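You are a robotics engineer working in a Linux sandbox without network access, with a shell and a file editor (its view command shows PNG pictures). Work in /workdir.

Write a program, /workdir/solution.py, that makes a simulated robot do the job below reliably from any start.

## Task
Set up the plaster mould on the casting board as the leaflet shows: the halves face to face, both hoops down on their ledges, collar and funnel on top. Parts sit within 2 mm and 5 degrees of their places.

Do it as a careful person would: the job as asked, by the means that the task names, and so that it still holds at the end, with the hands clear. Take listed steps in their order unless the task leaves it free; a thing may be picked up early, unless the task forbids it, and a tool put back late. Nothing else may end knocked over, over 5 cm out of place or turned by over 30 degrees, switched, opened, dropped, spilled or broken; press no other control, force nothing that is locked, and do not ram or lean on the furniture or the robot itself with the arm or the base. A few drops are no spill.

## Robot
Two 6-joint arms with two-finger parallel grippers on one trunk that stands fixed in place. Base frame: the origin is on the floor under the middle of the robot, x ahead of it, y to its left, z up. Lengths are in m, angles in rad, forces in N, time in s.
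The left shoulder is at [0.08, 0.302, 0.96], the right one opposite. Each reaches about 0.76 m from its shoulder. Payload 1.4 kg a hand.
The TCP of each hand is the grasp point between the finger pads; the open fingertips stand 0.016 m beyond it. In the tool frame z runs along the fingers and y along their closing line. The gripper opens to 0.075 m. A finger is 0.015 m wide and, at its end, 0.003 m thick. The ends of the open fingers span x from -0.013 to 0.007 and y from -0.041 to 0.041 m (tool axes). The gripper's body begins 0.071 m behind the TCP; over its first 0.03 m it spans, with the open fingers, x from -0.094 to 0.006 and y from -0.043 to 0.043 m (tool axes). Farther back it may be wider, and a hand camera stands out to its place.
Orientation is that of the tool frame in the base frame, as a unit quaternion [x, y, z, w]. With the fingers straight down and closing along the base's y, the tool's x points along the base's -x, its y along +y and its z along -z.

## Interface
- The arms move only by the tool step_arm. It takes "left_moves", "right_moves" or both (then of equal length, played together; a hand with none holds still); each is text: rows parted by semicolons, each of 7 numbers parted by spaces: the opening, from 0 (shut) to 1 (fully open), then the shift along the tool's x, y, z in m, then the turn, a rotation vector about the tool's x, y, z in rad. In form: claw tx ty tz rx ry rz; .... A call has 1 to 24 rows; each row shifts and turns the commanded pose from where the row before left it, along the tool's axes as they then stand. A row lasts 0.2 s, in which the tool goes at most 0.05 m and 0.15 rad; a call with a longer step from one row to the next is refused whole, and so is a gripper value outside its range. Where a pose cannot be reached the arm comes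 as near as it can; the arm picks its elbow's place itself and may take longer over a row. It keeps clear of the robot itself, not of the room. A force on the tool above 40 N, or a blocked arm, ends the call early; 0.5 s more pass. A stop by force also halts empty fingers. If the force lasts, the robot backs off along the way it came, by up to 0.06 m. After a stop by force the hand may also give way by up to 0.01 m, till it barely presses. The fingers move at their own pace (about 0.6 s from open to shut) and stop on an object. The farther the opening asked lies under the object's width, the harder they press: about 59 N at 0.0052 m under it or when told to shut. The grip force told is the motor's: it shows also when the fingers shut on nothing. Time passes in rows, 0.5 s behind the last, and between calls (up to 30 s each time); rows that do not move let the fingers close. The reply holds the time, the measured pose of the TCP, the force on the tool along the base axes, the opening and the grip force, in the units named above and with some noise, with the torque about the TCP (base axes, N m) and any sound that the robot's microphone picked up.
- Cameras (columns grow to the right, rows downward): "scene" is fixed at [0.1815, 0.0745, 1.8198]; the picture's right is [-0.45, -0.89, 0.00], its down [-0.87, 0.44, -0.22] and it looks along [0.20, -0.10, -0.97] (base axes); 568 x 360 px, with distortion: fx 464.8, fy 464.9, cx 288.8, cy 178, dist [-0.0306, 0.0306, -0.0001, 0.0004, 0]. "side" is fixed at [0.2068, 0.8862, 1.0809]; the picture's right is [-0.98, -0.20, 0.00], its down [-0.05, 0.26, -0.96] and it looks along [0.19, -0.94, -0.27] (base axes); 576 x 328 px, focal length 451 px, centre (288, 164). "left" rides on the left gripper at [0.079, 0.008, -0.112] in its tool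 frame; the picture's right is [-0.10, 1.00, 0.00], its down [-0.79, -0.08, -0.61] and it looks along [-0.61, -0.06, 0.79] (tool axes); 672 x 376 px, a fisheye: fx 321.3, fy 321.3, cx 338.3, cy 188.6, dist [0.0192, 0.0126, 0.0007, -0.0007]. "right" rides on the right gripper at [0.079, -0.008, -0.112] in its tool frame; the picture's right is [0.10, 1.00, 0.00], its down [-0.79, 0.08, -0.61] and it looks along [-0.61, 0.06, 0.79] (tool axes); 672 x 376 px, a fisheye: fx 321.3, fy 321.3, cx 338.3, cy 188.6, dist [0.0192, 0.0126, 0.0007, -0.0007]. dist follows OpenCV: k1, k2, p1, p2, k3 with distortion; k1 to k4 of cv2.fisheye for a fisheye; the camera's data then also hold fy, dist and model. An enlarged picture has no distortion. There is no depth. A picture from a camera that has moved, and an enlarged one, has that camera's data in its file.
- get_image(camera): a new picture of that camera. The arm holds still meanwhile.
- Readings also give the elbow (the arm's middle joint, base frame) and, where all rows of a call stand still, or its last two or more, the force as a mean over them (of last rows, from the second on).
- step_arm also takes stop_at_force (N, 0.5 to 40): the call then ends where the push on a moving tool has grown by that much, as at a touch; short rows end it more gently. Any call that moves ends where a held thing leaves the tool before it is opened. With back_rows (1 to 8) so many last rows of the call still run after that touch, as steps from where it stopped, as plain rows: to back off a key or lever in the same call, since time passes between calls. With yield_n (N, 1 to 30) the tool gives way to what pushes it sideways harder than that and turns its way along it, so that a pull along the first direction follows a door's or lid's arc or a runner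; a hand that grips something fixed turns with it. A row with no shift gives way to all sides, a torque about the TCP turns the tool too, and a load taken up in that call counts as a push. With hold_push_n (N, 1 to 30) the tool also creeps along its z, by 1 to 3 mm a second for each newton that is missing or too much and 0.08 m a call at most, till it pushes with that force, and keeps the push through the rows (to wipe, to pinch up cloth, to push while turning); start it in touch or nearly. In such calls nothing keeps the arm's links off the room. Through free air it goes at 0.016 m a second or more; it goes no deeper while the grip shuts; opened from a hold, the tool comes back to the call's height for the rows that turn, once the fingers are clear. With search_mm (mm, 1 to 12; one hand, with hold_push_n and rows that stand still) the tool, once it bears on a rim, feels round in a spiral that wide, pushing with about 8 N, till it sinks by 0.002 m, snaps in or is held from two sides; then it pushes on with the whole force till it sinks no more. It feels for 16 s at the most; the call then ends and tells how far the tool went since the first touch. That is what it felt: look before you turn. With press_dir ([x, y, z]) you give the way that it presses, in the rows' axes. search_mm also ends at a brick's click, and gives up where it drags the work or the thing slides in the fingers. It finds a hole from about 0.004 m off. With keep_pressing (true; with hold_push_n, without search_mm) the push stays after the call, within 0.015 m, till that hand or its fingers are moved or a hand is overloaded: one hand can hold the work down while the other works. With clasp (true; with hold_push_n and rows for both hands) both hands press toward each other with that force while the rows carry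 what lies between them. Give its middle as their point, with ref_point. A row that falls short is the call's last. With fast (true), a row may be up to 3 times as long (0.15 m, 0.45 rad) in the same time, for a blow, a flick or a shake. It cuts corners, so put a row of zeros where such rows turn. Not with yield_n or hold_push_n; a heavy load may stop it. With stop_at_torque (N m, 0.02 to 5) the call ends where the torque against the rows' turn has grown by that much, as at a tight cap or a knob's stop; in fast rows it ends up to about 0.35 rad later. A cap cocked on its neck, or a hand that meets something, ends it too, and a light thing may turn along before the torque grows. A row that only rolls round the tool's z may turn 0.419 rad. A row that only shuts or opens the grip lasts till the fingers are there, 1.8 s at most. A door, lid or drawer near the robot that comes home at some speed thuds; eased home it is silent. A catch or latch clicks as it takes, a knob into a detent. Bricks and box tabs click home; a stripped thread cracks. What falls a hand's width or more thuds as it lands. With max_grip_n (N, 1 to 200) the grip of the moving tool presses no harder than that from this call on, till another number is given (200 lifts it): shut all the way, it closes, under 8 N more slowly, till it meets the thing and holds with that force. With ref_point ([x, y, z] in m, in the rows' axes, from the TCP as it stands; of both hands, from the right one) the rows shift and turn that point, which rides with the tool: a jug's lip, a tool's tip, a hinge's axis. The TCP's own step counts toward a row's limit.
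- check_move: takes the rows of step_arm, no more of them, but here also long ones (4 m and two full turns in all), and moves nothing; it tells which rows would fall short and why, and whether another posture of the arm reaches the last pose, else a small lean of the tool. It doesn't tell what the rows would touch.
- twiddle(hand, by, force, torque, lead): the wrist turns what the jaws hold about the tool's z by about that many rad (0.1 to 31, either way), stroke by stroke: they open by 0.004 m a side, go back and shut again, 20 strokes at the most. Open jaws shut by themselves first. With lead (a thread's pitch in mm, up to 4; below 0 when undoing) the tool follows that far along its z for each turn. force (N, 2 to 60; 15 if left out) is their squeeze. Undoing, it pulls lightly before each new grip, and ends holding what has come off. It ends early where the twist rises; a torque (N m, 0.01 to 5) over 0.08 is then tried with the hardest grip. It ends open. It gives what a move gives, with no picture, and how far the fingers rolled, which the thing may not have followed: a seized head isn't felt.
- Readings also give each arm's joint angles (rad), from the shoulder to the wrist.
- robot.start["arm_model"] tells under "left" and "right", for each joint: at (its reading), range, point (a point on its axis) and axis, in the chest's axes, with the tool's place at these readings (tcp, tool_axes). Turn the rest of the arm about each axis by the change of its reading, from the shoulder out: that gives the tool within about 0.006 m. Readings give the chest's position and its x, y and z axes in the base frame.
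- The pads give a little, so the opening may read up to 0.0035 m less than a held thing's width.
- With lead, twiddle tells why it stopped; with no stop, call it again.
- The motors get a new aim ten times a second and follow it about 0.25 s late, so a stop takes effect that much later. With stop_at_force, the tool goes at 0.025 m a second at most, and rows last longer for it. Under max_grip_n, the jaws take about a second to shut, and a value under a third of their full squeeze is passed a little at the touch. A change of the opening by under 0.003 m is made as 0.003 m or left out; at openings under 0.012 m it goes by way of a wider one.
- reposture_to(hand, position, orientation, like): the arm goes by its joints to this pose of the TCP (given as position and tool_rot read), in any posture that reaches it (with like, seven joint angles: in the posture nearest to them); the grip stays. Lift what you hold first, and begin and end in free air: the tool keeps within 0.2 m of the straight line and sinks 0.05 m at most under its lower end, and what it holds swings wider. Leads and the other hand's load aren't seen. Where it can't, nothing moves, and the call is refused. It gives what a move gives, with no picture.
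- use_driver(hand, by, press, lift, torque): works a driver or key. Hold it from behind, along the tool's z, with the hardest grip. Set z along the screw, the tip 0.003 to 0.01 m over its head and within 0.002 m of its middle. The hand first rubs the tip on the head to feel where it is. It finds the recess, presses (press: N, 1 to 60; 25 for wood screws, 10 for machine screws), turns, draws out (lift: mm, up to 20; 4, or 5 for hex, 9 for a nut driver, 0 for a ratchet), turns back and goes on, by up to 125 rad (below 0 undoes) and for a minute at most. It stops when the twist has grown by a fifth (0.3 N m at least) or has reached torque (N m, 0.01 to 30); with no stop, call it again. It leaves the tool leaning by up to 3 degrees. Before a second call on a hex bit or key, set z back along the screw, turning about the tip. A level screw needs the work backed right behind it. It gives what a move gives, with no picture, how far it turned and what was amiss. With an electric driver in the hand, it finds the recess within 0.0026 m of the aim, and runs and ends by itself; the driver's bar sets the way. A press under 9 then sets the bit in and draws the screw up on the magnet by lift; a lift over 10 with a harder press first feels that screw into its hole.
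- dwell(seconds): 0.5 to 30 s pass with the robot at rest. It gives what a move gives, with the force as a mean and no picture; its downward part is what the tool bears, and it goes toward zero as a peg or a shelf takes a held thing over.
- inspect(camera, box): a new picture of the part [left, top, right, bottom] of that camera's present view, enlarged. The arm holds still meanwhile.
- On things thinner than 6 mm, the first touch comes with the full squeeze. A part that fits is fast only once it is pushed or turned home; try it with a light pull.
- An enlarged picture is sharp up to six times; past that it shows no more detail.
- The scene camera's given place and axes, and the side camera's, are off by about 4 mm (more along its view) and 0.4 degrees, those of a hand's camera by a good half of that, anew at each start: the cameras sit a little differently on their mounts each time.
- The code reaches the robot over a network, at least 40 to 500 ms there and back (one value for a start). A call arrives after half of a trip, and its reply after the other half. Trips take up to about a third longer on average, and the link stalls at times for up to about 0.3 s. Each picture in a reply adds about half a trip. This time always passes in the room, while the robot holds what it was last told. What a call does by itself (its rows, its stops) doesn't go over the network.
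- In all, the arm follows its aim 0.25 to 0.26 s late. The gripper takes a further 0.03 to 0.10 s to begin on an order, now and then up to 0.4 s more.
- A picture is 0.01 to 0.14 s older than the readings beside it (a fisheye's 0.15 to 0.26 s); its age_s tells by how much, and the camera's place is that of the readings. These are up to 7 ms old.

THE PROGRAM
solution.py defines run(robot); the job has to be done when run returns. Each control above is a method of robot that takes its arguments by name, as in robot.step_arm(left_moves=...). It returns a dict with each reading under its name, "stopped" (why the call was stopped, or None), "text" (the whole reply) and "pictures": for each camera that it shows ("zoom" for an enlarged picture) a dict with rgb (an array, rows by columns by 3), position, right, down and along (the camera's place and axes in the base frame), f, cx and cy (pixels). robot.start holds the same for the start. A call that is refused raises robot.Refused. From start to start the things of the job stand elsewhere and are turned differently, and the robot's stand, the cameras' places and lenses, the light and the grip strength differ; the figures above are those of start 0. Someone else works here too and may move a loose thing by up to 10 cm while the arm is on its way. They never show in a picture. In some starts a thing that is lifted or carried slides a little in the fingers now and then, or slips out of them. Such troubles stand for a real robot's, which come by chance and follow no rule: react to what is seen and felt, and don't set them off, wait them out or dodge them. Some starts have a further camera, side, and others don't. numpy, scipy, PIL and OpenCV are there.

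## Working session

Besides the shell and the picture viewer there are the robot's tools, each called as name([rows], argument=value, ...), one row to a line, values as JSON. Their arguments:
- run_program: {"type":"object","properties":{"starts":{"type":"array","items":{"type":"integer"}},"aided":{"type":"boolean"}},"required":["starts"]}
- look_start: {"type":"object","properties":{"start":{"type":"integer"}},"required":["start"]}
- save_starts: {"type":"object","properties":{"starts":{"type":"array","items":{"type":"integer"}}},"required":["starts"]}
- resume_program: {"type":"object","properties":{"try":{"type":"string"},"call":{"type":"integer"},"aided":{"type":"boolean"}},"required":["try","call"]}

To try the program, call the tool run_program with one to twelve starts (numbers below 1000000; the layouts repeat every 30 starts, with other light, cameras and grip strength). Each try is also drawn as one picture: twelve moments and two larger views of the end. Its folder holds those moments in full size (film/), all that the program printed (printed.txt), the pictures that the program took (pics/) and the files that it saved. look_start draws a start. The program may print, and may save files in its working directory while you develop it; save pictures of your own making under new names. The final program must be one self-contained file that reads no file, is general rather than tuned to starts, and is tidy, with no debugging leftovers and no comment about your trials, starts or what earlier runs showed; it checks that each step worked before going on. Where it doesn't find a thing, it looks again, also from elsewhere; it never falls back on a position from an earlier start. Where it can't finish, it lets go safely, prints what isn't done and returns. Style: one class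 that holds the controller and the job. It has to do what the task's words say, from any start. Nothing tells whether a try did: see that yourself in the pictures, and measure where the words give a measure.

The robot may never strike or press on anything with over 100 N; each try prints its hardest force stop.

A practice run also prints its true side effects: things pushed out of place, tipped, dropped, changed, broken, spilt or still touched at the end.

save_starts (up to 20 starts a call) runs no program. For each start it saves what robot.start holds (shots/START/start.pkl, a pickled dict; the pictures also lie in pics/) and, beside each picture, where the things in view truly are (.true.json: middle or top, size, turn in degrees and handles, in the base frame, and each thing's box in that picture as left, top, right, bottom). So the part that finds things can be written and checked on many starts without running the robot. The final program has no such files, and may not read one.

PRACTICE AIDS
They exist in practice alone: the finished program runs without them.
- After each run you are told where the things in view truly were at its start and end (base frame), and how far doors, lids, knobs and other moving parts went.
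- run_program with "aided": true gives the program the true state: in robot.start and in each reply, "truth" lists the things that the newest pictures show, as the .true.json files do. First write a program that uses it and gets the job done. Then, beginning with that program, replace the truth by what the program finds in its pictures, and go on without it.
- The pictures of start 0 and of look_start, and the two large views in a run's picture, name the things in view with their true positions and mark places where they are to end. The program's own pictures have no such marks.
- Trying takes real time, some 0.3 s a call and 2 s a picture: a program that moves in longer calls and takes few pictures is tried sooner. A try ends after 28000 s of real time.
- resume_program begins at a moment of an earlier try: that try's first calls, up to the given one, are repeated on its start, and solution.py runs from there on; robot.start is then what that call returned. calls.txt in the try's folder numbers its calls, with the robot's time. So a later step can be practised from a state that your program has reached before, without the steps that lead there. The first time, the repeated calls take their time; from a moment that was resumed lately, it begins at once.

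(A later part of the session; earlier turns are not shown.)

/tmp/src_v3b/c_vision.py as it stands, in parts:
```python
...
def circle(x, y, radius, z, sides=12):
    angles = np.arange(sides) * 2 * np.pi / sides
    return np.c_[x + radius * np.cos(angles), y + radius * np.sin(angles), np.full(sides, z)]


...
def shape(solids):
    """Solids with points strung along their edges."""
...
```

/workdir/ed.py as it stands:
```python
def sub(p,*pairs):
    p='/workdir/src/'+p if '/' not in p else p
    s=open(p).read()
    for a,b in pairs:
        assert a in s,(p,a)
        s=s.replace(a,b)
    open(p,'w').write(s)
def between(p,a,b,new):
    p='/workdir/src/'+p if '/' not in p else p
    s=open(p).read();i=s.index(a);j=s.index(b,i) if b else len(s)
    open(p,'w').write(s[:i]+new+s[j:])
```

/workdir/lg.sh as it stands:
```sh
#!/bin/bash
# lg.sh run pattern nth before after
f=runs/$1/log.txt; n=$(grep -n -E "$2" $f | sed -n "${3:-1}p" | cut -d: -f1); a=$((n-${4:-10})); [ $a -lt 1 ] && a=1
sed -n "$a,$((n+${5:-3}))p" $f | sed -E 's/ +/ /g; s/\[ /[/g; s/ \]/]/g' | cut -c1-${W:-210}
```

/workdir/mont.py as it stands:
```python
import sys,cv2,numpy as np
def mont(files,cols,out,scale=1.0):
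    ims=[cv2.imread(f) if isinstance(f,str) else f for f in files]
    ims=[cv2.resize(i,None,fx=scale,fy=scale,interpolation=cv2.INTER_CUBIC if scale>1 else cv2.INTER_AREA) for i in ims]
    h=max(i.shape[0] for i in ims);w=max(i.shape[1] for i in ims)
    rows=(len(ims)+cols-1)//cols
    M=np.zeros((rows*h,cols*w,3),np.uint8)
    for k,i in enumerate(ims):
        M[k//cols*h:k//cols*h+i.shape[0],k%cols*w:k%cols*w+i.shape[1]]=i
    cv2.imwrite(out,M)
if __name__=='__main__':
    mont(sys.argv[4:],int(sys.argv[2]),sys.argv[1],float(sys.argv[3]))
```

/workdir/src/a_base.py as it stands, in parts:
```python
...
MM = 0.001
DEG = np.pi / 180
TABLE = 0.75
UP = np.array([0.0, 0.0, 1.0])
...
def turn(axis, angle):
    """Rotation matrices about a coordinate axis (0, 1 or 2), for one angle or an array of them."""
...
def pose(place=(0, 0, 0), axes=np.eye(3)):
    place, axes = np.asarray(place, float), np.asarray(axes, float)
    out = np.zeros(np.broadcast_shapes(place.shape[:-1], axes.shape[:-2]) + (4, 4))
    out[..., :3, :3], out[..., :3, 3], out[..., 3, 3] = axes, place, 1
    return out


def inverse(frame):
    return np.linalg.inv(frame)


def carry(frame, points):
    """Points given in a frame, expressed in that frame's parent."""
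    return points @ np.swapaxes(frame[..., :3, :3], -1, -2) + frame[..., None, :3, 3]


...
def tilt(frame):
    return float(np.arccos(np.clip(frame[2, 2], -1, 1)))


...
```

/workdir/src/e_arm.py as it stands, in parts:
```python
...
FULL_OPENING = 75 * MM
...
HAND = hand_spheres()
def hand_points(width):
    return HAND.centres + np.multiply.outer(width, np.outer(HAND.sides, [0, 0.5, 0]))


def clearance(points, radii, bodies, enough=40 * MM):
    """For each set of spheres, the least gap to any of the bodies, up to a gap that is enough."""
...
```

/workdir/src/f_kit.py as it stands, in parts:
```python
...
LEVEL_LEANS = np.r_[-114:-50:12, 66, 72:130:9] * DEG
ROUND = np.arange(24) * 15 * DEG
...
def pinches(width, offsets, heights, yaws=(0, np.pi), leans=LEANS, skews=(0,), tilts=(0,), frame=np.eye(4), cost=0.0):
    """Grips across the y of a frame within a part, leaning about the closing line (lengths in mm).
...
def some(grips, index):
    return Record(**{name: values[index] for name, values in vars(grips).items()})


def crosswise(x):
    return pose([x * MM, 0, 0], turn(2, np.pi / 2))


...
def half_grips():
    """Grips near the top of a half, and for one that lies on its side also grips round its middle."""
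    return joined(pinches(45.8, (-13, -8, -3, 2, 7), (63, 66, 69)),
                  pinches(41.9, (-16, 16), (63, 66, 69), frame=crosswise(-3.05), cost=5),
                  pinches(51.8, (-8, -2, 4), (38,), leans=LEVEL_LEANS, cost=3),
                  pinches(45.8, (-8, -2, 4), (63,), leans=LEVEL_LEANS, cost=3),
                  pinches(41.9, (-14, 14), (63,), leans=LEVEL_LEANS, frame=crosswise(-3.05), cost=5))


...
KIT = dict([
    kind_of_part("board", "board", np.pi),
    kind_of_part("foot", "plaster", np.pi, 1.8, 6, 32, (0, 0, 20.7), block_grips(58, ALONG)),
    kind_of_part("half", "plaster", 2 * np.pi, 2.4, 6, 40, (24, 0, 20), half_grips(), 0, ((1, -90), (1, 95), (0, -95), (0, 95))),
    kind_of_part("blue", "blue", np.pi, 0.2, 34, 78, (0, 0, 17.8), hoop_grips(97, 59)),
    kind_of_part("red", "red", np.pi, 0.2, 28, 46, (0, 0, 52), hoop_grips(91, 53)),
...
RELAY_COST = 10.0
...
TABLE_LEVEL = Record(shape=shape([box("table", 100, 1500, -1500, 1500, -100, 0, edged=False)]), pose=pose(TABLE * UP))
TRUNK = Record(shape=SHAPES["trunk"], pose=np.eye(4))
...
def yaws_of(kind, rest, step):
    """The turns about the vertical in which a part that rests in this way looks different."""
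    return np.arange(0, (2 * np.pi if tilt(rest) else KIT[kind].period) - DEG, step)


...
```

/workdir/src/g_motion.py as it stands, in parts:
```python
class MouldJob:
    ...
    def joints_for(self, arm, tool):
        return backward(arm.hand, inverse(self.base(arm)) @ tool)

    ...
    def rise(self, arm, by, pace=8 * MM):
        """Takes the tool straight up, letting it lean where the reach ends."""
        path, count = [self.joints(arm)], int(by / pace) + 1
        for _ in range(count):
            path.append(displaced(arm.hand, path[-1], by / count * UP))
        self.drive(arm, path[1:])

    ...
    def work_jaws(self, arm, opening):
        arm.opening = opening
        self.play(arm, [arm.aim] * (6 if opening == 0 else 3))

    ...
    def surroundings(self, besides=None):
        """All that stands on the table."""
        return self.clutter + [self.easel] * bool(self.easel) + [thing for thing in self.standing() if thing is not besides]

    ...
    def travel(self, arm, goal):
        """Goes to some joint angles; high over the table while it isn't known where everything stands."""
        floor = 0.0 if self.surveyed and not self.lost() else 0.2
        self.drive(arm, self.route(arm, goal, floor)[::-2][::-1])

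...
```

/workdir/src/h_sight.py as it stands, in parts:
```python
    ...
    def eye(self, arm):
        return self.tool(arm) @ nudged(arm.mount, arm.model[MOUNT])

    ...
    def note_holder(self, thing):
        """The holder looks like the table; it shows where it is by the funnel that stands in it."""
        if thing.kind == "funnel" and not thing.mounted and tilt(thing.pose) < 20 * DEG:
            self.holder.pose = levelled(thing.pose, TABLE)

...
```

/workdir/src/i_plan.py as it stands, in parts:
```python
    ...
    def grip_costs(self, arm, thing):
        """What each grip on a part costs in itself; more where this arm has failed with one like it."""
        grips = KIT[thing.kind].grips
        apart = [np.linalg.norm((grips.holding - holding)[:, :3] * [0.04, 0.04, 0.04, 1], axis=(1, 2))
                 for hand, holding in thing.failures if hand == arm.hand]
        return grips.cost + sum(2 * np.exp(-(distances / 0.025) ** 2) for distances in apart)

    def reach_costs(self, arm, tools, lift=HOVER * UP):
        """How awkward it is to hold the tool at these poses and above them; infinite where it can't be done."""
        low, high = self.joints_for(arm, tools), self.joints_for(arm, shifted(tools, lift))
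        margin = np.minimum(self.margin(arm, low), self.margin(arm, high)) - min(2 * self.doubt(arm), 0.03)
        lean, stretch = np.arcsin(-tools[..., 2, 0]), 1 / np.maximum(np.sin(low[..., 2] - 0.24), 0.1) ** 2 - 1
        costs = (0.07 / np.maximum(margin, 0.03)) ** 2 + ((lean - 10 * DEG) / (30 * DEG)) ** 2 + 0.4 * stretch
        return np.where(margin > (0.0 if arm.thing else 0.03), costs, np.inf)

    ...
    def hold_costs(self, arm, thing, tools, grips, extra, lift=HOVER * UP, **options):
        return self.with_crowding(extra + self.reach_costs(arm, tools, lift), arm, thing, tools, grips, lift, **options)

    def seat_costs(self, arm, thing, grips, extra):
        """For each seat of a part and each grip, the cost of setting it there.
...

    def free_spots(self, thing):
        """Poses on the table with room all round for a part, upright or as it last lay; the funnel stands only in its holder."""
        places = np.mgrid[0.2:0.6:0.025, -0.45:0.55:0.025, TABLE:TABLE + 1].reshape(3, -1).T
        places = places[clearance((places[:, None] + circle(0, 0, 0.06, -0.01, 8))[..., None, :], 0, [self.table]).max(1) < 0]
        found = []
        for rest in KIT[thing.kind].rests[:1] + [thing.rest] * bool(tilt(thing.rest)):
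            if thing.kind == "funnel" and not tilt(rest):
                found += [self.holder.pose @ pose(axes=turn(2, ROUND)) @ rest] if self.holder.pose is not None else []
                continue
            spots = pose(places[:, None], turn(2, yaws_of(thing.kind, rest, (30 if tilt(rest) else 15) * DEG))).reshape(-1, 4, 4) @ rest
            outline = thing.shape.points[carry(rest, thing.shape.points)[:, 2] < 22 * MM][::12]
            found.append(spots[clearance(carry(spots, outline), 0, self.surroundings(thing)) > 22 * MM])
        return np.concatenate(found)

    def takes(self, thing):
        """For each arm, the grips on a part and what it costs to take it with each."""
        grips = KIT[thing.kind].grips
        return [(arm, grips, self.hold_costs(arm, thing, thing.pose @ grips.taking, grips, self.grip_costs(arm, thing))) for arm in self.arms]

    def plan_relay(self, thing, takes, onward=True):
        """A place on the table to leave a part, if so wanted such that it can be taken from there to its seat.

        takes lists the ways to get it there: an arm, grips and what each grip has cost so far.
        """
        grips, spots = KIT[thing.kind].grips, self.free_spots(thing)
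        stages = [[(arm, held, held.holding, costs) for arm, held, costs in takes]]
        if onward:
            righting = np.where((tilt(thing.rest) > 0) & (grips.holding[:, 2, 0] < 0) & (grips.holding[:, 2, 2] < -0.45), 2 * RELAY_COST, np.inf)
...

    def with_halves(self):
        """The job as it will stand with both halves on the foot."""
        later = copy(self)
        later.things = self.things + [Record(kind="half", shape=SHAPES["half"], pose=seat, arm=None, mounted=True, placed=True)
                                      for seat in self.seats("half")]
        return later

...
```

```bash
cd /workdir; ls runs/023_start63/o0{2,3}*.jpg | head -30 | tr '\n' ' '; grep -n "PLAN half\|PLACE half" -A2 runs/023_start63/log.txt | grep -o "look#[0-9]*\|PLAN.*lean [0-9-]*"
```

```text
runs/023_start63/o020.jpg runs/023_start63/o021.jpg runs/023_start63/o022.jpg runs/023_start63/o023.jpg runs/023_start63/o024.jpg runs/023_start63/o025.jpg runs/023_start63/o026.jpg runs/023_start63/o027.jpg runs/023_start63/o027i.jpg runs/023_start63/o028.jpg runs/023_start63/o029.jpg runs/023_start63/o030.jpg runs/023_start63/o031.jpg runs/023_start63/o032.jpg runs/023_start63/o033.jpg runs/023_start63/o034.jpg runs/023_start63/o035.jpg runs/023_start63/o036.jpg runs/023_start63/o037.jpg runs/023_start63/o038.jpg runs/023_start63/o039.jpg PLAN half right cost 2.3 lean 24
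look#18
look#22
PLAN half right cost 13.5 lean 30
look#28
PLAN half right cost 0.9 lean 18
look#34
look#38
look#40
```

```bash
cd /workdir && python3 mont.py /tmp/m.png 4 0.55 runs/023_start63/o018.jpg runs/023_start63/o019.jpg runs/023_start63/o028.jpg runs/023_start63/o029.jpg runs/023_start63/o034.jpg runs/023_start63/o035.jpg runs/023_start63/o038.jpg runs/023_start63/o040.jpg
```

```text
(no output)
```

View /tmp/m.png

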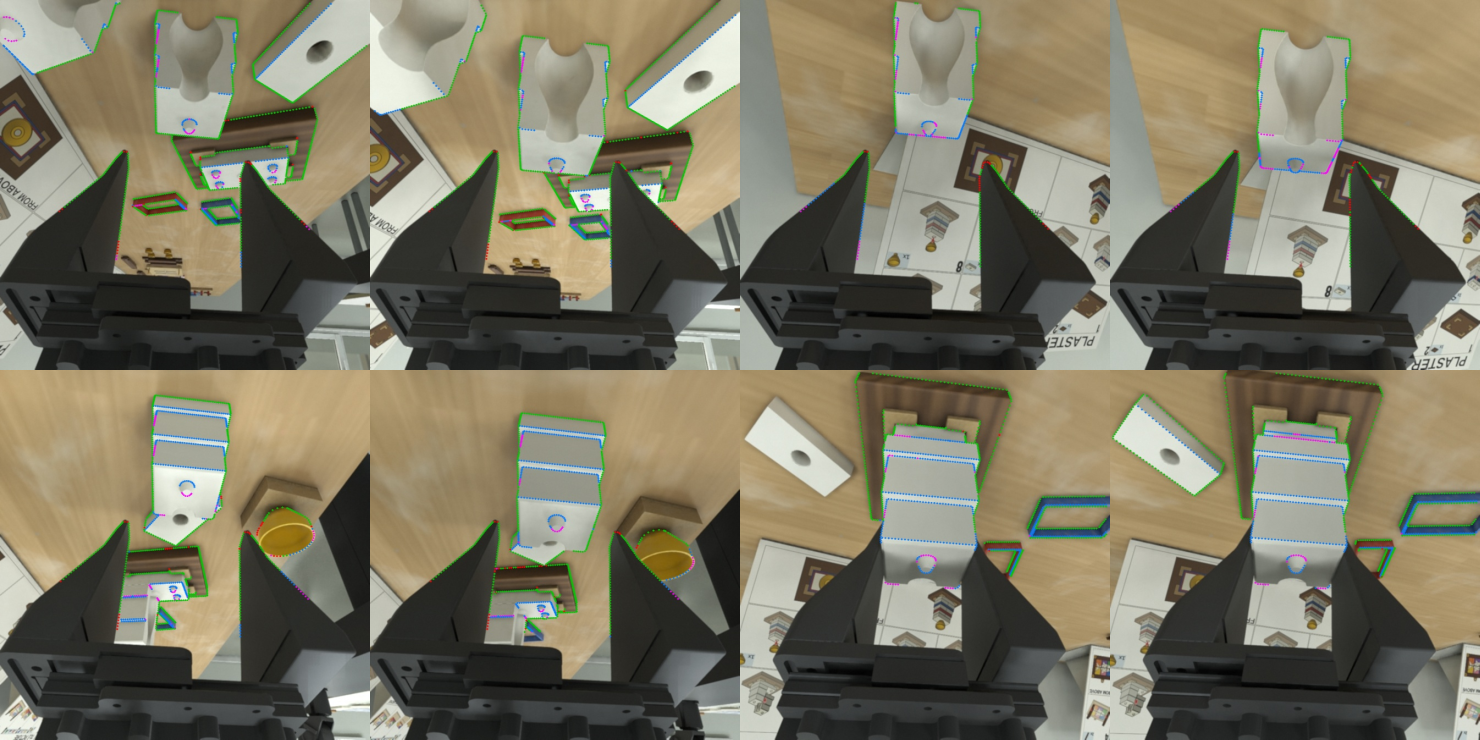

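```bash
cd /workdir && python3 - <<'EOF'
from ed import *
sub('f_kit.py',("""                  pinches(41.9, (-14, 14), (63,), leans=LEVEL_LEANS, frame=crosswise(-3.05), cost=5))""",
"""                  pinches(44.9, (-19, 19), (45,), leans=LEVEL_LEANS, frame=crosswise(-1.55), cost=5),
                  pinches(41.9, (-14, 14), (63,), leans=LEVEL_LEANS, frame=crosswise(-3.05), cost=5))"""))
between('i_plan.py','    def free_spots','    def takes','''    def free_spots(self, thing, rest):
        """Poses on the table with room all round for a part that rests in this way; the funnel stands only in its holder."""
        if thing.kind == "funnel" and not tilt(rest):
            return self.holder.pose @ pose(axes=turn(2, ROUND)) @ rest
        places = np.mgrid[0.2:0.6:0.025, -0.45:0.55:0.025, TABLE:TABLE + 1].reshape(3, -1).T
        on_top = clearance((places[:, None] + circle(0, 0, 0.06, -0.01, 8))[..., None, :], 0, [self.table]).max(1) < 0
        spots = pose(places[on_top, None], turn(2, yaws_of(thing.kind, rest, 15 * DEG))).reshape(-1, 4, 4) @ rest
        outline = thing.shape.points[carry(rest, thing.shape.points)[:, 2] < 22 * MM][::12]
        return spots[clearance(carry(spots, outline), 0, self.surroundings(thing)) > 22 * MM]

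''')
between('i_plan.py','    def plan_relay','    def with_halves','''    def best_spots(self, thing, spots, stages):
        """Plans for a few of these spots at which some way of each stage (arm, grips, tool poses, costs) can be done."""
        def rough(arm, held, frames, costs):
            usable = np.argsort(costs)[:min(np.isfinite(costs).sum(), 1000)]
            hand = carry(spots[0] @ frames[usable], hand_points(held.opening[usable]))
            usable = usable[(hand[..., 2] - HAND.radii).min(-1) > TABLE]
            usable = usable[::len(usable) // 40 + 1]
            return (self.reach_costs(arm, spots[:, None] @ frames[usable]) + costs[usable]).min(1, initial=np.inf)

        def exact(spot, ways):
            options = [(arm, held, self.hold_costs(arm, thing, spot @ frames, held, costs, most=100)) for arm, held, frames, costs in ways]
            arm, held, costs = min(options, key=lambda option: option[2].min())
            return Record(arm=arm, thing=thing, grip=some(held, costs.argmin()), cost=costs.min(), spot=spot)

        way = 4 * np.linalg.norm(spots[:, :3, 3] - thing.pose[:3, 3], axis=1) + 3 * (1 - spots[:, 2, 2])
        totals = way + sum(np.min([rough(*option) for option in ways], axis=0) for ways in stages)
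        plans = []
        for i in np.argsort(totals)[:min(np.isfinite(totals).sum(), 300):3]:
            legs = [exact(spots[i], ways) for ways in stages]
            legs[0].cost = RELAY_COST + way[i] + sum(leg.cost for leg in legs)
            plans += legs[:int(np.isfinite(legs[0].cost))]
            if len(plans) == 5:
                break
        return plans

    def plan_relay(self, thing, takes, onward=True):
        """A place on the table to leave a part, upright or as it last lay, if so wanted such that it can go on to its seat.

        takes lists the ways to get it there: an arm, grips and what each grip has cost so far.
        """
        grips, plans = KIT[thing.kind].grips, []
        stages = [[(arm, held, held.holding, costs) for arm, held, costs in takes]]
        if onward:
            stages.append([(arm, grips, grips.taking, self.seat_costs(arm, thing, grips, self.grip_costs(arm, thing)).min(0))
                           for arm in self.arms])
        for rest in KIT[thing.kind].rests[:1] + [thing.rest] * bool(tilt(thing.rest)):
            spots = self.free_spots(thing, rest)
            plans += self.best_spots(thing, spots, stages) if len(spots) else []
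        return min(plans, key=lambda plan: plan.cost, default=None)

''')
sub('h_sight.py',('''        if thing.kind == "funnel" and not thing.mounted and tilt(thing.pose) < 20 * DEG:
            self.holder.pose''','''        if thing.kind == "funnel" and not thing.mounted and (tilt(thing.pose) < 20 * DEG or self.holder.pose is None):
            self.holder.pose'''))
EOF
python3 build.py final; (OMP_NUM_THREADS=1 python3 t_lying.py 1 24 half > /tmp/l1.txt 2>&1 &); OMP_NUM_THREADS=1 python3 t_lying.py 2 6 funnel; sleep 75; cat /tmp/l1.txt
```

```text
1801 lines
25 n6 rest1 at [ 0.32 -0.26] top -144: r20/-54>lying r13/42>up r1/12 4s
2 n6 rest1 at [ 0.33 -0.06] top -123: l3/48 0s
7 n6 rest1 at [ 0.39 -0.16] top -132: r3/-30 0s
12 n6 rest1 at [ 0.34 -0.01] top 125: l3/-24 0s
20 n6 rest1 at [0.32 0.05] top 73: r4/60 0s
27 n6 rest1 at [ 0.23 -0.14] top 122: r24/-66>lying r2/42 2s
14 n2 rest1 at [ 0.56 -0.24] top 162: r18/-42>up r1/18 2s
4 n2 rest4 at [ 0.6  -0.14] top 57: FAIL [inf, inf] 0s
2 n1 rest4 at [0.53 0.02] top -166: l24/-42>up l2/18 1s
3 n1 rest1 at [ 0.55 -0.24] top -86: r16/81 1s
1 n1 rest2 at [ 0.34 -0.  ] top -99: r21/-42>up l3/36 1s
27 n1 rest1 at [ 0.37 -0.23] top 169: r25/-78>lying r8/54 2s
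8 n1 rest3 at [0.61 0.08] top 60: FAIL [inf, inf] 1s
21 n2 rest2 at [0.33 0.02] top -129: l26/108>lying l9/54 1s
1 n1 rest4 at [0.35 0.02] top -21: l34/108>lying r15/72 1s
7 n1 rest3 at [ 0.65 -0.1 ] top -171: r15/-54 0s
25 n2 rest3 at [ 0.47 -0.2 ] top 31: FAIL [inf, 5.9] 1s
14 n1 rest3 at [ 0.52 -0.12] top 20: FAIL [inf, 6.3] 1s
26 n1 rest2 at [ 0.58 -0.09] top -38: FAIL [inf, inf] 1s
17 n2 rest2 at [ 0.42 -0.19] top -29: r27/108>lying l10/60 1s
20 n1 rest1 at [ 0.37 -0.15] top -157: r23/-78>lying r6/54 2s
19 n1 rest1 at [ 0.66 -0.29] top -66: FAIL [inf, inf] 1s
11 n2 rest2 at [ 0.45 -0.2 ] top 2: r28/117>lying l9/54 1s
16 n1 rest1 at [ 0.37 -0.24] top 81: r12/72 0s
4 n1 rest4 at [ 0.48 -0.12] top 33: r34/126>lying l13/66 1s
26 n1 rest4 at [ 0.58 -0.08] top -2: FAIL [inf, inf] 1s
9 n1 rest2 at [ 0.55 -0.11] top -85: r27/-78>lying r7/60 2s
23 n1 rest2 at [0.28 0.01] top 131: r24/117>lying l7/60 1s
17 n1 rest1 at [ 0.48 -0.11] top -107: r24/-78>lying r6/54 2s
5 n1 rest2 at [ 0.41 -0.2 ] top 48: r26/99>lying r7/54 1s
```

```bash
cd /workdir && python3 - <<'EOF'
from ed import *
sub('h_sight.py',("(tilt(thing.pose) < 20 * DEG or self.holder.pose is None)","tilt(thing.pose) < 20 * DEG"))
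sub('i_plan.py',("            return self.holder.pose @ pose(axes=turn(2, ROUND)) @ rest\n","            return [] if self.holder.pose is None else self.holder.pose @ pose(axes=turn(2, ROUND)) @ rest\n"))
EOF
cat > exp/drop.py <<'EOF'


class Clumsy(Debug):
    dropped = ()

    def pick(self, arm, thing, grip):
        super().pick(arm, thing, grip)
        if thing.kind in ("half", "funnel") and thing.kind not in self.dropped:
            self.dropped += (thing.kind,)
            rng = np.random.default_rng(int(self.robot.start["pictures"]["scene"]["rgb"].sum()))
            kind, thing.kind = thing.kind, "half"
            spots = self.free_spots(thing, np.eye(4))
            thing.kind = kind
            room = clearance(spots[:, None, :3, 3] + 0.01 * UP, 0, self.surroundings(), 0.2)
            inner = clearance((spots[:, None, :3, 3] + circle(0, 0, 0.1, -0.01, 8))[..., None, :], 0, [self.table]).max(1) < 0
            spots = spots[(room > 0.085) & inner & (spots[:, 0, 3] < 0.5)]
            spots = spots[np.argsort(np.linalg.norm(spots[:, :3, 3] - thing.pose[:3, 3], axis=1))[:200]]
            for _ in range(3000):
                goal = spots[rng.integers(len(spots))] @ pose(0.06 * UP, turn(1, rng.choice([-1, 1]) * 0.7)) @ pose(-0.04 * UP) @ inverse(thing.in_hand)
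                if self.reach_costs(arm, goal) < 5 and clearance(carry(goal, hand_points(0.075))[None], HAND.radii, self.surroundings() + [TABLE_LEVEL, TRUNK])[0] > 0.015:
                    break
            else:
                return print("no drop")
            self.travel(arm, self.joints_for(arm, goal))
            arm.thing = None
            self.work_jaws(arm, FULL_OPENING)
            self.rise(arm, 0.06)
            self.work_jaws(arm, 0.0)
            arm.thing = thing
            raise RuntimeError("deliberate drop")


def run(robot):
    job = Clumsy(robot)
    try:
        job.run()
    except Exception:
        print(traceback.format_exc())
EOF
python3 build.py exp/drop.py
```

```text
2004 lines
```

run_program(starts=[63])

```text
start 63: the program ran to its end; ended at 639 s after 415 calls; force stops 0; side effects: none; picture: runs/025_start63/film.png
truly, at the start (base frame, m): casting board middle [0.482, -0.064, 0.763], turned 15.0 degrees; plaster mould foot middle [0.351, 0.171, 0.763], turned 41.0 degrees; plaster mould half middle [0.547, -0.2, 0.793], turned 84.0 degrees; plaster mould half middle [0.626, -0.26, 0.793], turned 19.0 degrees; blue mould hoop middle [0.484, 0.134, 0.757], turned -67.0 degrees; red mould hoop middle [0.605, 0.105, 0.757], turned -157.0 degrees; plaster mould collar middle [0.454, -0.209, 0.76], turned -122.0 degrees; yellow funnel middle [0.349, -0.228, 0.781], turned -99.0 degrees; funnel holder middle [0.349, -0.228, 0.76], turned -99.0 degrees
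truly, at the end (base frame, m): casting board middle [0.482, -0.064, 0.763], turned 15.0 degrees; plaster mould foot middle [0.482, -0.064, 0.783], turned 15.0 degrees; plaster mould half middle [0.459, -0.07, 0.833], turned -165.0 degrees; plaster mould half middle [0.506, -0.058, 0.833], turned 15.0 degrees; blue mould hoop middle [0.482, -0.064, 0.815], turned 15.0 degrees; red mould hoop middle [0.482, -0.064, 0.849], turned -165.0 degrees; plaster mould collar middle [0.482, -0.064, 0.88], turned -165.0 degrees; yellow funnel middle [0.482, -0.064, 0.9], turned 135.0 degrees; funnel holder middle [0.347, -0.228, 0.76], turned -99.0 degrees
Trouble: deliberate drop.
solution.py:1456: RuntimeWarning: invalid value encountered in arcsin
  lean, stretch = np.arcsin(-tools[..., 2, 0]), 1 / np.maximum(np.sin(low[..., 2] - 0.24), 0.1) ** 2 - 1
Trouble: deliberate drop.
The mould is set up.
```

```bash
cd /workdir && grep -v "settle\|lower\|look#\|likeliest\|adopt \(board\|red\|blue\|collar\)\|CREPT" runs/025_start63/log.txt | cut -c1-170 | head -70
```

```text
[  10.9] SURVEY 8 easel (array([ 0.69, -0.04]), -91) clutter [[0.62, 0.47], [0.68, 0.47], [0.62, 0.53], [0.68, 0.53], [0.65, 0.59], [0.97, 0.24]]
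[  10.9]     board 0.478 -0.065 15; holder 0.347 -0.229 10; foot 0.346 0.171 41; half 0.543 -0.201 84; half 0.623 -0.260 19; blue 0.479 0.134 113; red 0.601 0.105 23; col
[  10.9] PLAN foot right cost 1.6 lean 24 width 58 grip [-3.25  0.   21.31] spot None 0.2s
[  55.0]  picked width 57.6 force 31.1 in-hand off [-1.95  0.08 -2.18 -0.06 -0.17 -0.13]
[  55.0]  PLACE foot 0
[  89.2]   released at [ 0.39  0.18  4.1  -0.01 -0.12  0.08]
[  90.3]   seat check 278/0.94 [-0.04  0.12  0.    0.    0.    0.05]
[  90.3]  SEATED foot
[  90.3] PLAN half right cost 2.3 lean 24 width 46 grip [-6.25  0.   73.31] spot None 0.5s
[ 117.4]  picked width 45.6 force 33.0 in-hand off [ 0.38 -0.19  1.21  0.2  -0.53 -0.06]
[ 134.3] TROUBLE deliberate drop
[ 134.3]   ^^^ widths [0.075, 0.0] tool [[0.222, 0.511, 1.07], [0.377, 0.235, 0.895]]
[ 148.3]   adopt half [0.375, 0.225] 37 tilt 0 rest [1. 0. 0.]
[ 148.3]   adopt funnel [0.347, -0.229] 2 tilt 0 rest [0. 0. 1.]
[ 148.3]   adopt half [0.623, -0.26] 19 tilt 0 rest [0. 0. 1.]
[ 148.3] SURVEY 31 easel (array([ 0.69, -0.04]), -91) clutter [[0.62, 0.47], [0.68, 0.47], [0.62, 0.53], [0.68, 0.53], [0.96, 0.24], [0.65, 0.59]]
[ 148.3]     board 0.478 -0.064 15; holder 0.347 -0.229 2; foot 0.478 -0.065 15; half 0.623 -0.260 19; half 0.409 0.251 37; blue 0.479 0.134 113; red 0.601 0.105 23; coll
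[ 148.3] PLAN half right cost 4.2 lean 30 width 46 grip [-17.     0.    72.93] spot None 0.5s
[ 192.3]  picked width 45.9 force 33.1 in-hand off [-1.89 -0.3  -2.1   0.3   0.23 -0.03]
[ 192.3]  PLACE half 0
[ 215.7]   released at [-0.09 -0.12  2.26 -0.12  0.17 -0.07]
[ 216.8]   seat check 226/0.93 [-0.16 -0.22  0.    0.    0.   -0.08]
[ 216.8]  SEATED half
[ 216.8] PLAN half left cost 8.4 lean 48 width 46 grip [12.35  0.   71.95] spot None 0.1s
[ 252.8]  picked width 45.9 force 32.0 in-hand off [-0.31 -0.02  0.21  0.12 -0.55 -0.19]
[ 252.8]  PLACE half 0
[ 300.9]   released at [-0.38 -0.14  0.81 -0.06  0.78  0.22]
[ 302.1]   seat check 163/0.80 [ 0.25 -0.2   0.    0.    0.    0.37]
[ 302.1]  SEATED half
[ 302.1] PLAN blue left cost 3.5 lean 36 width 59 grip [14.7  -0.   21.47] spot None 0.1s
[ 328.0]  picked width 57.9 force 32.7 in-hand off [-1.15 -0.18 -0.17 -0.02 -0.37  0.27]
[ 328.0]  PLACE blue 1
[ 371.6]   released at [-0.59 -0.06  0.39 -0.07  0.39 -0.27]
[ 378.4]   seat check 248/0.95 [-0.17  0.27 -0.    0.    0.   -0.34]
[ 378.4]  SEATED blue
[ 378.4] PLAN red left cost 3.9 lean 36 width 53 grip [-14.7    0.    21.47] spot None 0.1s
[ 401.2]  picked width 51.9 force 32.5 in-hand off [ 1.61 -0.2   1.47  0.07 -0.1  -0.04]
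[ 401.2]  PLACE red 0
[ 432.6]   released at [ 0.26  0.06  2.72 -0.19 -0.26  0.04]
[ 433.8]   seat check 172/0.96 [-0.04 -0.11  0.    0.    0.   -0.05]
[ 433.8]  SEATED red
[ 433.8] PLAN collar right cost 1.1 lean 18 width 46 grip [-2.47  0.   21.61] spot None 0.1s
[ 469.1]  picked width 45.6 force 31.9 in-hand off [ 1.48  0.15 -0.91 -0.24  0.12  0.08]
[ 469.1]  PLACE collar 0
[ 501.9]   released at [-0.01 -0.27  0.92 -0.08  0.14 -0.04]
[ 503.1]   seat check 206/0.98 [ 0.18 -0.13  0.    0.    0.   -0.06]
[ 503.1]  SEATED collar
[ 503.1] PLAN funnel right cost 1.0 lean 18 width 52 grip [-0.   -2.47 49.61] spot None 0.4s
[ 529.0]  picked width 50.4 force 30.9 in-hand off [-2.44  0.1   1.27  0.12 -0.31 -0.01]
[ 552.6] TROUBLE deliberate drop
[ 552.6]   ^^^ widths [0.0747, 0.0] tool [[0.224, 0.508, 1.067], [0.44, 0.103, 0.879]]
[ 565.3]   adopt funnel [0.481, 0.152] 70 tilt 0 rest [-0.9  0.   0.5]
[ 565.3] SURVEY 89 easel (array([ 0.69, -0.04]), -91) clutter [[0.62, 0.47], [0.68, 0.47], [0.62, 0.53], [0.68, 0.53], [0.96, 0.24], [0.65, 0.59]]
[ 565.3]     board 0.478 -0.065 15; holder 0.345 -0.230 2; foot 0.478 -0.065 15; half 0.502 -0.058 15; half 0.456 -0.071 -164; blue 0.479 -0.064 -164; red 0.478 -0.065 15
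[ 565.3] PLAN funnel left cost 2.6 lean -19 width 52 grip [-5.17  1.39 47.95] spot None 0.2s
[ 595.7]  picked width 51.0 force 32.0 in-hand off [ 0.14  0.03 -0.41 -0.2   0.28  0.19]
[ 595.7]  PLACE funnel 21
[ 629.3]   released at [ 0.52 -0.11  2.33  0.   -0.12 -0.01]
[ 630.5]   seat check 120/0.91 [-0.22  0.08  0.    0.    0.   -0.  ]
[ 630.5]  SEATED funnel
```

```bash
cd /workdir && python3 - <<'EOF'
from ed import *
sub('i_plan.py',("lean, stretch = np.arcsin(-tools[..., 2, 0]), 1 /","lean, stretch = np.arctan2(-tools[..., 2, 0], -tools[..., 2, 2]), 1 /"))
EOF
python3 build.py exp/drop.py
cat > sm.sh <<'EOF'
#!/bin/bash
# summary of troubles for runs matching a prefix
for r in runs/$1*; do [ -f $r/log.txt ] && { s=$(grep -h "TROUBLE" $r/log.txt | sed 's/.*TROUBLE //' | cut -c1-60 | sort | uniq -c | sed 's/^ *//' | tr '\n' ';'); echo "$r $(tail -1 $r/printed.txt) $s"; }; done
EOF
chmod +x sm.sh
```

```text
2004 lines
```

run_program(starts=[56,57,58,65,67,68])

```text
start 56: the program ran to its end; ended at 966 s after 623 calls; force stops 1, the hardest at 40 N; side effects: md funnel is still touched; picture: runs/026_start56/film.png
truly, at the start (base frame, m): casting board middle [0.534, 0.084, 0.763], turned 6.0 degrees; plaster mould foot middle [0.365, 0.23, 0.763], turned 23.0 degrees; plaster mould half middle [0.564, -0.076, 0.793], turned 99.0 degrees; plaster mould half middle [0.353, 0.043, 0.793], turned 69.0 degrees; blue mould hoop middle [0.566, 0.243, 0.757], turned -99.0 degrees; red mould hoop middle [0.587, 0.361, 0.757], turned 98.0 degrees; plaster mould collar middle [0.43, -0.177, 0.76], turned 179.0 degrees; yellow funnel middle [0.352, -0.05, 0.781], turned -77.0 degrees; funnel holder middle [0.352, -0.05, 0.76], turned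 -77.0 degrees
truly, at the end (base frame, m): casting board middle [0.535, 0.083, 0.763], turned 6.0 degrees; plaster mould foot middle [0.536, 0.083, 0.783], turned 6.0 degrees; plaster mould half middle [0.512, 0.081, 0.833], turned -174.0 degrees; plaster mould half middle [0.56, 0.085, 0.833], turned 6.0 degrees; blue mould hoop middle [0.536, 0.083, 0.815], turned 6.0 degrees; red mould hoop middle [0.537, 0.083, 0.849], turned 6.0 degrees; plaster mould collar middle [0.537, 0.083, 0.88], turned -174.0 degrees; yellow funnel middle [0.25, 0.514, 1.046], turned -54.0 degrees
Trouble: deliberate drop.
Trouble: deliberate drop.
Trouble: the funnel isn't where it was.
Trouble: the funnel isn't where it was.
Trouble: the left arm stopped short: stopped in row 8 (left hand): the force on the tool passed its limit at 40 N (the readings are from after the stop); the commanded pose is now the measured one.
Trouble: the funnel isn't where it was.
Trouble: the funnel caught on its way down.
Trouble: the funnel caught on its way down.
Trouble: the funnel caught on its way down.
Trouble: the funnel couldn't be set down.
Trouble: the funnel couldn't be set down.
Trouble: the funnel couldn't be set down.
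Trouble: the funnel couldn't be set down.
Trouble: the funnel couldn't be set down.
Trouble: the funnel couldn't be set down.
Trouble: the funnel couldn't be set down.
Trouble: the funnel couldn't be set down.
Trouble: the funnel couldn't be set down.
Trouble: the funnel couldn't be set down.
Trouble: the funnel couldn't be set down.
Trouble: the funnel couldn't be set down.
Trouble: the funnel couldn't be set down.
Trouble: the funnel couldn't be set down.
Trouble: the funnel couldn't be set down.
Not set up: funnel.

start 57: the program ran to its end; ended at 737 s after 406 calls; force stops 0; side effects: none; picture: runs/026_start57/film.png
truly, at the start (base frame, m): casting board middle [0.434, -0.004, 0.763], turned 5.0 degrees; plaster mould foot middle [0.322, 0.275, 0.763], turned -13.0 degrees; plaster mould half middle [0.4, -0.231, 0.793], turned -60.0 degrees; plaster mould half middle [0.577, -0.277, 0.793], turned 3.0 degrees; blue mould hoop middle [0.273, 0.154, 0.757], turned -83.0 degrees; red mould hoop middle [0.461, 0.178, 0.757], turned 71.0 degrees; plaster mould collar middle [0.266, 0.02, 0.76], turned 57.0 degrees; yellow funnel middle [0.252, -0.183, 0.781], turned -89.0 degrees; funnel holder middle [0.252, -0.183, 0.76], turned -89.0 degrees; plaster mould leaflet middle [0.694, 0.027, 0.883], turned -83.0 degrees
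truly, at the end (base frame, m): casting board middle [0.434, -0.004, 0.763], turned 4.0 degrees; plaster mould foot middle [0.433, -0.004, 0.783], turned 5.0 degrees; plaster mould half middle [0.41, -0.006, 0.833], turned -175.0 degrees; plaster mould half middle [0.457, -0.002, 0.833], turned 5.0 degrees; blue mould hoop middle [0.433, -0.004, 0.815], turned -175.0 degrees; red mould hoop middle [0.433, -0.004, 0.849], turned 5.0 degrees; plaster mould collar middle [0.433, -0.004, 0.88], turned 5.0 degrees; yellow funnel middle [0.433, -0.004, 0.9], turned -68.0 degrees; brass thumb nut middle [0.52, 0.517, 0.757], turned 90.0 degrees; funnel holder middle [0.251, -0.183, 0.76], turned -89.0 degrees
Trouble: the left arm stopped short: stopped in row 8 (left hand): the held thing left the tool; the commanded pose is now the measured one.
Trouble: the foot isn't where it was.
Trouble: deliberate drop.
Trouble: deliberate drop.
Trouble: the funnel isn't where it was.
The mould is set up.

start 58: the program ran to its end; ended at 721 s after 473 calls; force stops 0; side effects: none; picture: runs/026_start58/film.png
truly, at the start (base frame, m): casting board middle [0.521, -0.079, 0.763], turned -86.0 degrees; plaster mould foot middle [0.418, 0.087, 0.763], turned 97.0 degrees; plaster mould half middle [0.422, -0.323, 0.793], turned 53.0 degrees; plaster mould half middle [0.626, -0.24, 0.793], turned -3.0 degrees; blue mould hoop middle [0.548, 0.186, 0.757], turned 19.0 degrees; red mould hoop middle [0.592, 0.089, 0.757], turned -165.0 degrees; plaster mould collar middle [0.539, -0.269, 0.76], turned -88.0 degrees; yellow funnel middle [0.404, -0.192, 0.781], turned -82.0 degrees; funnel holder middle [0.404, -0.192, 0.76], turned -82.0 degrees
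truly, at the end (base frame, m): casting board middle [0.521, -0.078, 0.763], turned -86.0 degrees; plaster mould foot middle [0.521, -0.077, 0.783], turned 94.0 degrees; plaster mould half middle [0.403, -0.095, 0.793], turned -75.0 degrees; plaster mould half middle [0.52, -0.053, 0.833], turned 93.0 degrees; blue mould hoop middle [0.548, 0.186, 0.757], turned 19.0 degrees; red mould hoop middle [0.592, 0.089, 0.757], turned -165.0 degrees; plaster mould collar middle [0.539, -0.269, 0.76], turned -88.0 degrees; yellow funnel middle [0.404, -0.192, 0.781], turned -82.0 degrees
no drop
Trouble: the half caught on its way down.
Trouble: the half caught on its way down.
Trouble: the half caught on its way down.
Trouble: the half caught on its way down.
Trouble: the half doesn't show in the fingers as it should.
Trouble: the half doesn't show in the fingers as it should.
Trouble: the half couldn't be lined up.
Trouble: the half isn't where it was.
Trouble: the right arm stopped short: stopped in row 14 (right hand): the arm was blocked; the commanded pose is now the measured one.
Trouble: the foot isn't where it was.
Trouble: no arm can bring the foot to its seat.
Trouble: no arm can bring the foot to its seat.
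Trouble: no arm can bring the foot to its seat.
Trouble: no arm can bring the foot to its seat.
Trouble: no arm can bring the foot to its seat.
Trouble: no arm can bring the foot to its seat.
Trouble: no arm can bring the foot to its seat.
Trouble: no arm can bring the foot to its seat.
Trouble: no arm can bring the foot to its seat.
Not set up: foot, half, half, blue, red, collar, funnel.

start 65: the program ran to its end; ended at 800 s after 556 calls; force stops 0; side effects: none; picture: runs/026_start65/film.png
truly, at the start (base frame, m): casting board middle [0.589, -0.026, 0.763], turned 31.0 degrees; plaster mould foot middle [0.414, 0.038, 0.763], turned -36.0 degrees; plaster mould half middle [0.388, -0.221, 0.793], turned 56.0 degrees; plaster mould half middle [0.687, -0.174, 0.793], turned -93.0 degrees; blue mould hoop middle [0.52, 0.24, 0.757], turned 87.0 degrees; red mould hoop middle [0.635, 0.139, 0.757], turned 117.0 degrees; plaster mould collar middle [0.488, -0.214, 0.76], turned -131.0 degrees; yellow funnel middle [0.442, -0.069, 0.781], turned -79.0 degrees; funnel holder middle [0.442, -0.069, 0.76], turned -79.0 degrees
truly, at the end (base frame, m): casting board middle [0.589, -0.026, 0.763], turned 31.0 degrees; plaster mould foot middle [0.588, -0.026, 0.783], turned -149.0 degrees; plaster mould half middle [0.609, -0.013, 0.833], turned 31.0 degrees; plaster mould half middle [0.568, -0.038, 0.833], turned -149.0 degrees; blue mould hoop middle [0.589, -0.025, 0.815], turned 31.0 degrees; red mould hoop middle [0.589, -0.026, 0.849], turned 31.0 degrees; plaster mould collar middle [0.588, -0.025, 0.88], turned -149.0 degrees; yellow funnel middle [0.588, -0.025, 0.9], turned -90.0 degrees
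Trouble: the foot isn't where it was.
Trouble: the foot caught on its way down.
no drop
Trouble: the half caught on its way down.
Trouble: deliberate drop.
The mould is set up.

start 67: the program ran to its end; ended at 698 s after 421 calls; force stops 0; side effects: none; picture: runs/026_start67/film.png
truly, at the start (base frame, m): casting board middle [0.463, 0.024, 0.763], turned 17.0 degrees; plaster mould foot middle [0.523, 0.316, 0.763], turned 4.0 degrees; plaster mould half middle [0.66, -0.098, 0.793], turned 113.0 degrees; plaster mould half middle [0.396, -0.192, 0.793], turned 130.0 degrees; blue mould hoop middle [0.444, 0.177, 0.757], turned 128.0 degrees; red mould hoop middle [0.562, 0.176, 0.757], turned 113.0 degrees; plaster mould collar middle [0.54, -0.163, 0.76], turned 123.0 degrees; yellow funnel middle [0.433, -0.108, 0.781], turned -86.0 degrees; funnel holder middle [0.433, -0.108, 0.76], turned -86.0 degrees
truly, at the end (base frame, m): casting board middle [0.463, 0.024, 0.763], turned 17.0 degrees; plaster mould foot middle [0.463, 0.023, 0.783], turned 17.0 degrees; plaster mould half middle [0.486, 0.03, 0.833], turned 17.0 degrees; plaster mould half middle [0.44, 0.016, 0.833], turned -163.0 degrees; blue mould hoop middle [0.463, 0.024, 0.815], turned -163.0 degrees; red mould hoop middle [0.462, 0.023, 0.849], turned -163.0 degrees; plaster mould collar middle [0.463, 0.024, 0.88], turned -163.0 degrees; yellow funnel middle [0.463, 0.024, 0.9], turned 50.0 degrees
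no drop
Trouble: the half caught on its way down.
Trouble: deliberate drop.
The mould is set up.

start 68: the program ran to its end; ended at 107 s after 78 calls; force stops 0; side effects: md half is still touched; picture: runs/026_start68/film.png
truly, at the start (base frame, m): casting board middle [0.498, 0.066, 0.763], turned -86.0 degrees; plaster mould foot middle [0.38, 0.277, 0.763], turned -72.0 degrees; plaster mould half middle [0.61, 0.074, 0.793], turned 8.0 degrees; plaster mould half middle [0.535, -0.143, 0.793], turned -158.0 degrees; blue mould hoop middle [0.487, 0.334, 0.757], turned 106.0 degrees; red mould hoop middle [0.6, 0.259, 0.757], turned -90.0 degrees; plaster mould collar middle [0.397, -0.146, 0.76], turned 178.0 degrees; yellow funnel middle [0.375, 0.075, 0.781], turned -56.0 degrees; funnel holder middle [0.375, 0.075, 0.76], turned -56.0 degrees
truly, at the end (base frame, m): casting board middle [0.498, 0.066, 0.763], turned -86.0 degrees; plaster mould foot middle [0.498, 0.065, 0.783], turned -85.0 degrees; plaster mould half middle [0.603, 0.077, 0.822], turned 8.0 degrees; plaster mould half middle [0.535, -0.143, 0.793], turned -158.0 degrees; blue mould hoop middle [0.487, 0.334, 0.757], turned 106.0 degrees; red mould hoop middle [0.6, 0.259, 0.757], turned -90.0 degrees; plaster mould collar middle [0.397, -0.146, 0.76], turned 178.0 degrees; yellow funnel middle [0.375, 0.075, 0.781], turned -56.0 degrees; plaster mould leaflet middle [0.762, 0.095, 0.883], turned -87.0 degrees; funnel holder middle [0.375, 0.075, 0.76], turned -56.0 degrees
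Traceback (most recent call last):
  File "solution.py", line 2002, in run
    job.run()
    ~~~~~~~^^
  File "solution.py", line 1790, in run
    if not self.attempt(self.advance):
           ~~~~~~~~~~~~^^^^^^^^^^^^^^
  File "solution.py", line 1952, in attempt
    ok = super().attempt(spy, *arguments)
  File "solution.py", line 1779, in attempt
    step(*arguments)
    ~~~~^^^^^^^^^^^^
  File "solution.py", line 1948, in spy
    step(*a)
    ~~~~^^^^
  File "solution.py", line 1761, in advance
    self.pick(plan.arm, plan.thing, plan.grip)
    ~~~~~~~~~^^^^^^^^^^^^^^^^^^^^^^^^^^^^^^^^^
  File "solution.py", line 1985, in pick
    goal = spots[rng.integers(len(spots))] @ pose(0.06 * UP, turn(1, rng.choice([-1, 1]) * 0.7)) @ pose(-0.04 * UP) @ inverse(thing.in_hand)
                 ~~~~~~~~~~~~^^^^^^^^^^^^
  File "numpy/random/_generator.pyx", line 677, in numpy.random._generator.Generator.integers
  File "numpy/random/_bounded_integers.pyx", line 1334, in numpy.random._bounded_integers._rand_int64
ValueError: high <= 0
```

```bash
cd /workdir && grep -n "PLAN\|TROUBLE\|picked\|PLACE\|SET DOWN\|SEATED\|released" runs/026_start58/log.txt | cut -c1-170 | head -48; W=230 ./lg.sh 026_start58 "caught on its way" 1 22 1
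```

```text
3:[   7.2] PLAN foot right cost 1.8 lean 24 width 58 grip [-3.25  0.   21.31] spot None 0.2s
13:[  47.5]  picked width 57.7 force 31.2 in-hand off [ 1.06  0.07 -0.84 -0.05  0.15  0.23]
14:[  47.5]  PLACE foot 0
25:[  75.9]   released at [ 0.09  0.08  3.32 -0.17 -0.09  0.05]
29:[  77.0]  SEATED foot
30:[  77.0] PLAN half right cost 2.8 lean -0 width 46 grip [-8.  0. 71.] spot None 0.6s
40:[ 100.4]  picked width 45.8 force 31.2 in-hand off [-1.16 -0.04 -4.12 -0.05 -5.86 -0.18]
41:[ 100.4]  PLACE half 0
58:[ 148.7] TROUBLE the half caught on its way down
60:[ 151.4]  PLACE half 0
80:[ 184.8] TROUBLE the half caught on its way down
82:[ 187.5]  PLACE half 0
96:[ 213.4] TROUBLE the half caught on its way down
98:[ 216.0]  SET DOWN half [0.4, -0.1] 105
105:[ 234.0] PLAN half right cost 2.8 lean 24 width 46 grip [-11.25   0.    73.31] spot None 0.7s
115:[ 263.2]  picked width 45.8 force 30.7 in-hand off [-0.91 -0.07 -0.21  0.15  1.03  0.05]
116:[ 263.2]  PLACE half 0
133:[ 299.2] TROUBLE the half caught on its way down
135:[ 301.9]  PLACE half 0
148:[ 325.0] TROUBLE the half doesn't show in the fingers as it should
150:[ 328.7]  SET DOWN half [0.4, -0.1] 105
156:[ 346.8] PLAN half right cost 3.2 lean 30 width 46 grip [-12.     0.    72.93] spot None 0.9s
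165:[ 372.2]  picked width 45.8 force 30.8 in-hand off [-2.39  0.06 -2.91 -0.06 -0.06 -0.07]
166:[ 372.2]  PLACE half 0
175:[ 398.1]   released at [ 0.03  0.39  2.79 -0.14 -0.02 -0.01]
179:[ 399.2]  SEATED half
180:[ 399.2] PLAN half right cost 3.7 lean 24 width 46 grip [10.25 -0.   73.31] spot None 0.1s
190:[ 427.0]  picked width 45.8 force 29.9 in-hand off [-0.43  0.07 -2.66 -0.17 -5.58 -0.23]
191:[ 427.0]  PLACE half 0
198:[ 449.3] TROUBLE the half doesn't show in the fingers as it should
200:[ 453.1]  SET DOWN half [0.4, -0.1] -75
207:[ 471.8] PLAN half right cost 4.3 lean -0 width 46 grip [ 7.  0. 71.] spot None 0.2s
217:[ 500.0]  picked width 45.8 force 30.5 in-hand off [-0.02  0.01 -0.1  -0.05  3.84  0.05]
218:[ 500.0]  PLACE half 0
225:[ 515.6] TROUBLE the half couldn't be lined up
227:[ 519.1]  PLACE half 0
237:[ 540.5] TROUBLE the half isn't where it was
249:[ 576.4]  PLACE half 1
256:[ 599.4] TROUBLE the right arm stopped short: stopped in row 14 (right hand): the arm was blocked; the commanded pose is now the measured one
275:[ 637.0]  SET DOWN half [0.4, -0.1] 105
290:[ 659.8] TROUBLE the foot isn't where it was
315:[ 720.5] TROUBLE no arm can bring the foot to its seat
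317:[ 720.5] TROUBLE no arm can bring the foot to its seat
319:[ 720.5] TROUBLE no arm can bring the foot to its seat
321:[ 720.5] TROUBLE no arm can bring the foot to its seat
323:[ 720.5] TROUBLE no arm can bring the foot to its seat
325:[ 720.5] TROUBLE no arm can bring the foot to its seat
327:[ 720.5] TROUBLE no arm can bring the foot to its seat
[94.4] look#21 1.4s tool [-0.11 0.12 -0.08 0.02 -0.02 0.01] doubt 1.4 half:243/0.50 collar:46/0.94
[94.4] settle 1.0 -> 1.0 in 0 [1.01 -0.05 0.29 0. 0.12 0.01]
[100.4] likeliest half merit 35 guess [1]
[100.4] look#22 2.1s tool [0.64 -0.01 0.46 -0.03 -0.15 -0.] doubt 1.3 board:21/0.88 half*:193/0.58 collar:80/0.95 funnel:25/0.79 slid [-0.5 -0.04 -1.79 -0.05 -5.81 -0.18]
[100.4] picked width 45.8 force 31.2 in-hand off [-1.16 -0.04 -4.12 -0.05 -5.86 -0.18]
[100.4] PLACE half 0
[117.9] likeliest half merit 45 guess [0]
[117.9] look#23 2.2s tool [-1.1 -1.06 -1. -0.2 0.35 0.07] doubt 0.7 board:157/0.82 foot:79/0.93 half*:173/0.59 collar:74/0.96 funnel:45/0.83 slid [-0.26 -0.11 -0.08 0.09 0.11 0.14]
[121.0] settle 7.6 -> 0.4 in 2 [0.02 0.25 0.82 0.12 -0.09 0.03]
[127.5] lower 40->10 (-0.3 0.1 -1.7) (-1.0 -0.5 0.0) (0.6 1.0 2.7) (-0.2 -0.2 -2.4) (1.4 0.4 2.9) [0.1 -0.24 0.] j3 0.99
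[128.6] likeliest half merit 21 guess [0]
[128.6] look#24 2.1s tool [0.09 -0. -0.05 -0.02 -0.02 0.01] doubt 0.6 board:292/0.98 foot:46/0.89 half*:170/0.59 collar:46/0.94 funnel:29/0.77 slid [-0.25 0.01 -0.05 -0.01 0.03 -0.01]
[132.9] settle 1.9 -> 0.7 in 3 [-0. -0.3 -1.3 -0.05 0.36 0.39]
[134.0] likeliest half merit 39 guess [0]
[134.0] look#25 1.7s tool [0.26 -0.11 0.26 0. -0.07 -0.04] doubt 0.5 board:285/0.97 foot:52/0.90 half*:169/0.59 collar:50/0.94 funnel:29/0.83 slid [-0.05 0.01 0.03 -0.01 0.06 -0.01]
[137.2] lower 10->2 (-1.8 -0.2 -1.0) (-2.1 -0.6 -5.5) [-0.12 0.31 -0.04] j3 0.98
[138.3] likeliest half merit 37 guess [0]
[138.3] look#26 2.2s tool [-0.01 -0.03 0.01 -0.01 -0. -0.01] doubt 0.5 board:288/0.97 foot:55/0.89 half*:168/0.53 collar:46/0.94 funnel:29/0.85 slid [-0.06 0.01 -0.03 -0.01 0.05 -0.01]
[143.0] settle 3.1 -> 2.8 in 3 [-1.82 -0.93 -4.49 -0.22 0.17 -0.61]
[144.2] likeliest half merit 47 guess [0]
[144.2] look#27 3.5s tool [0.13 -0.08 0.38 0.03 -0.03 -0.01] doubt 0.5 board:289/0.96 foot:50/0.94 half*:164/0.52 collar:31/0.91 funnel:29/0.84 slid [0.07 0.01 0.01 -0. 0.07 -0.]
[148.7] settle 3.0 -> 3.1 in 3 [-1.91 -1.68 -4.22 -0.5 -0.3 -0.53]
[148.7] TROUBLE the half caught on its way down
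[148.7] ^^^ widths [0.0749, 0.0458] tool [[0.234, 0.51, 1.071], [0.519, -0.073, 0.862]]
```

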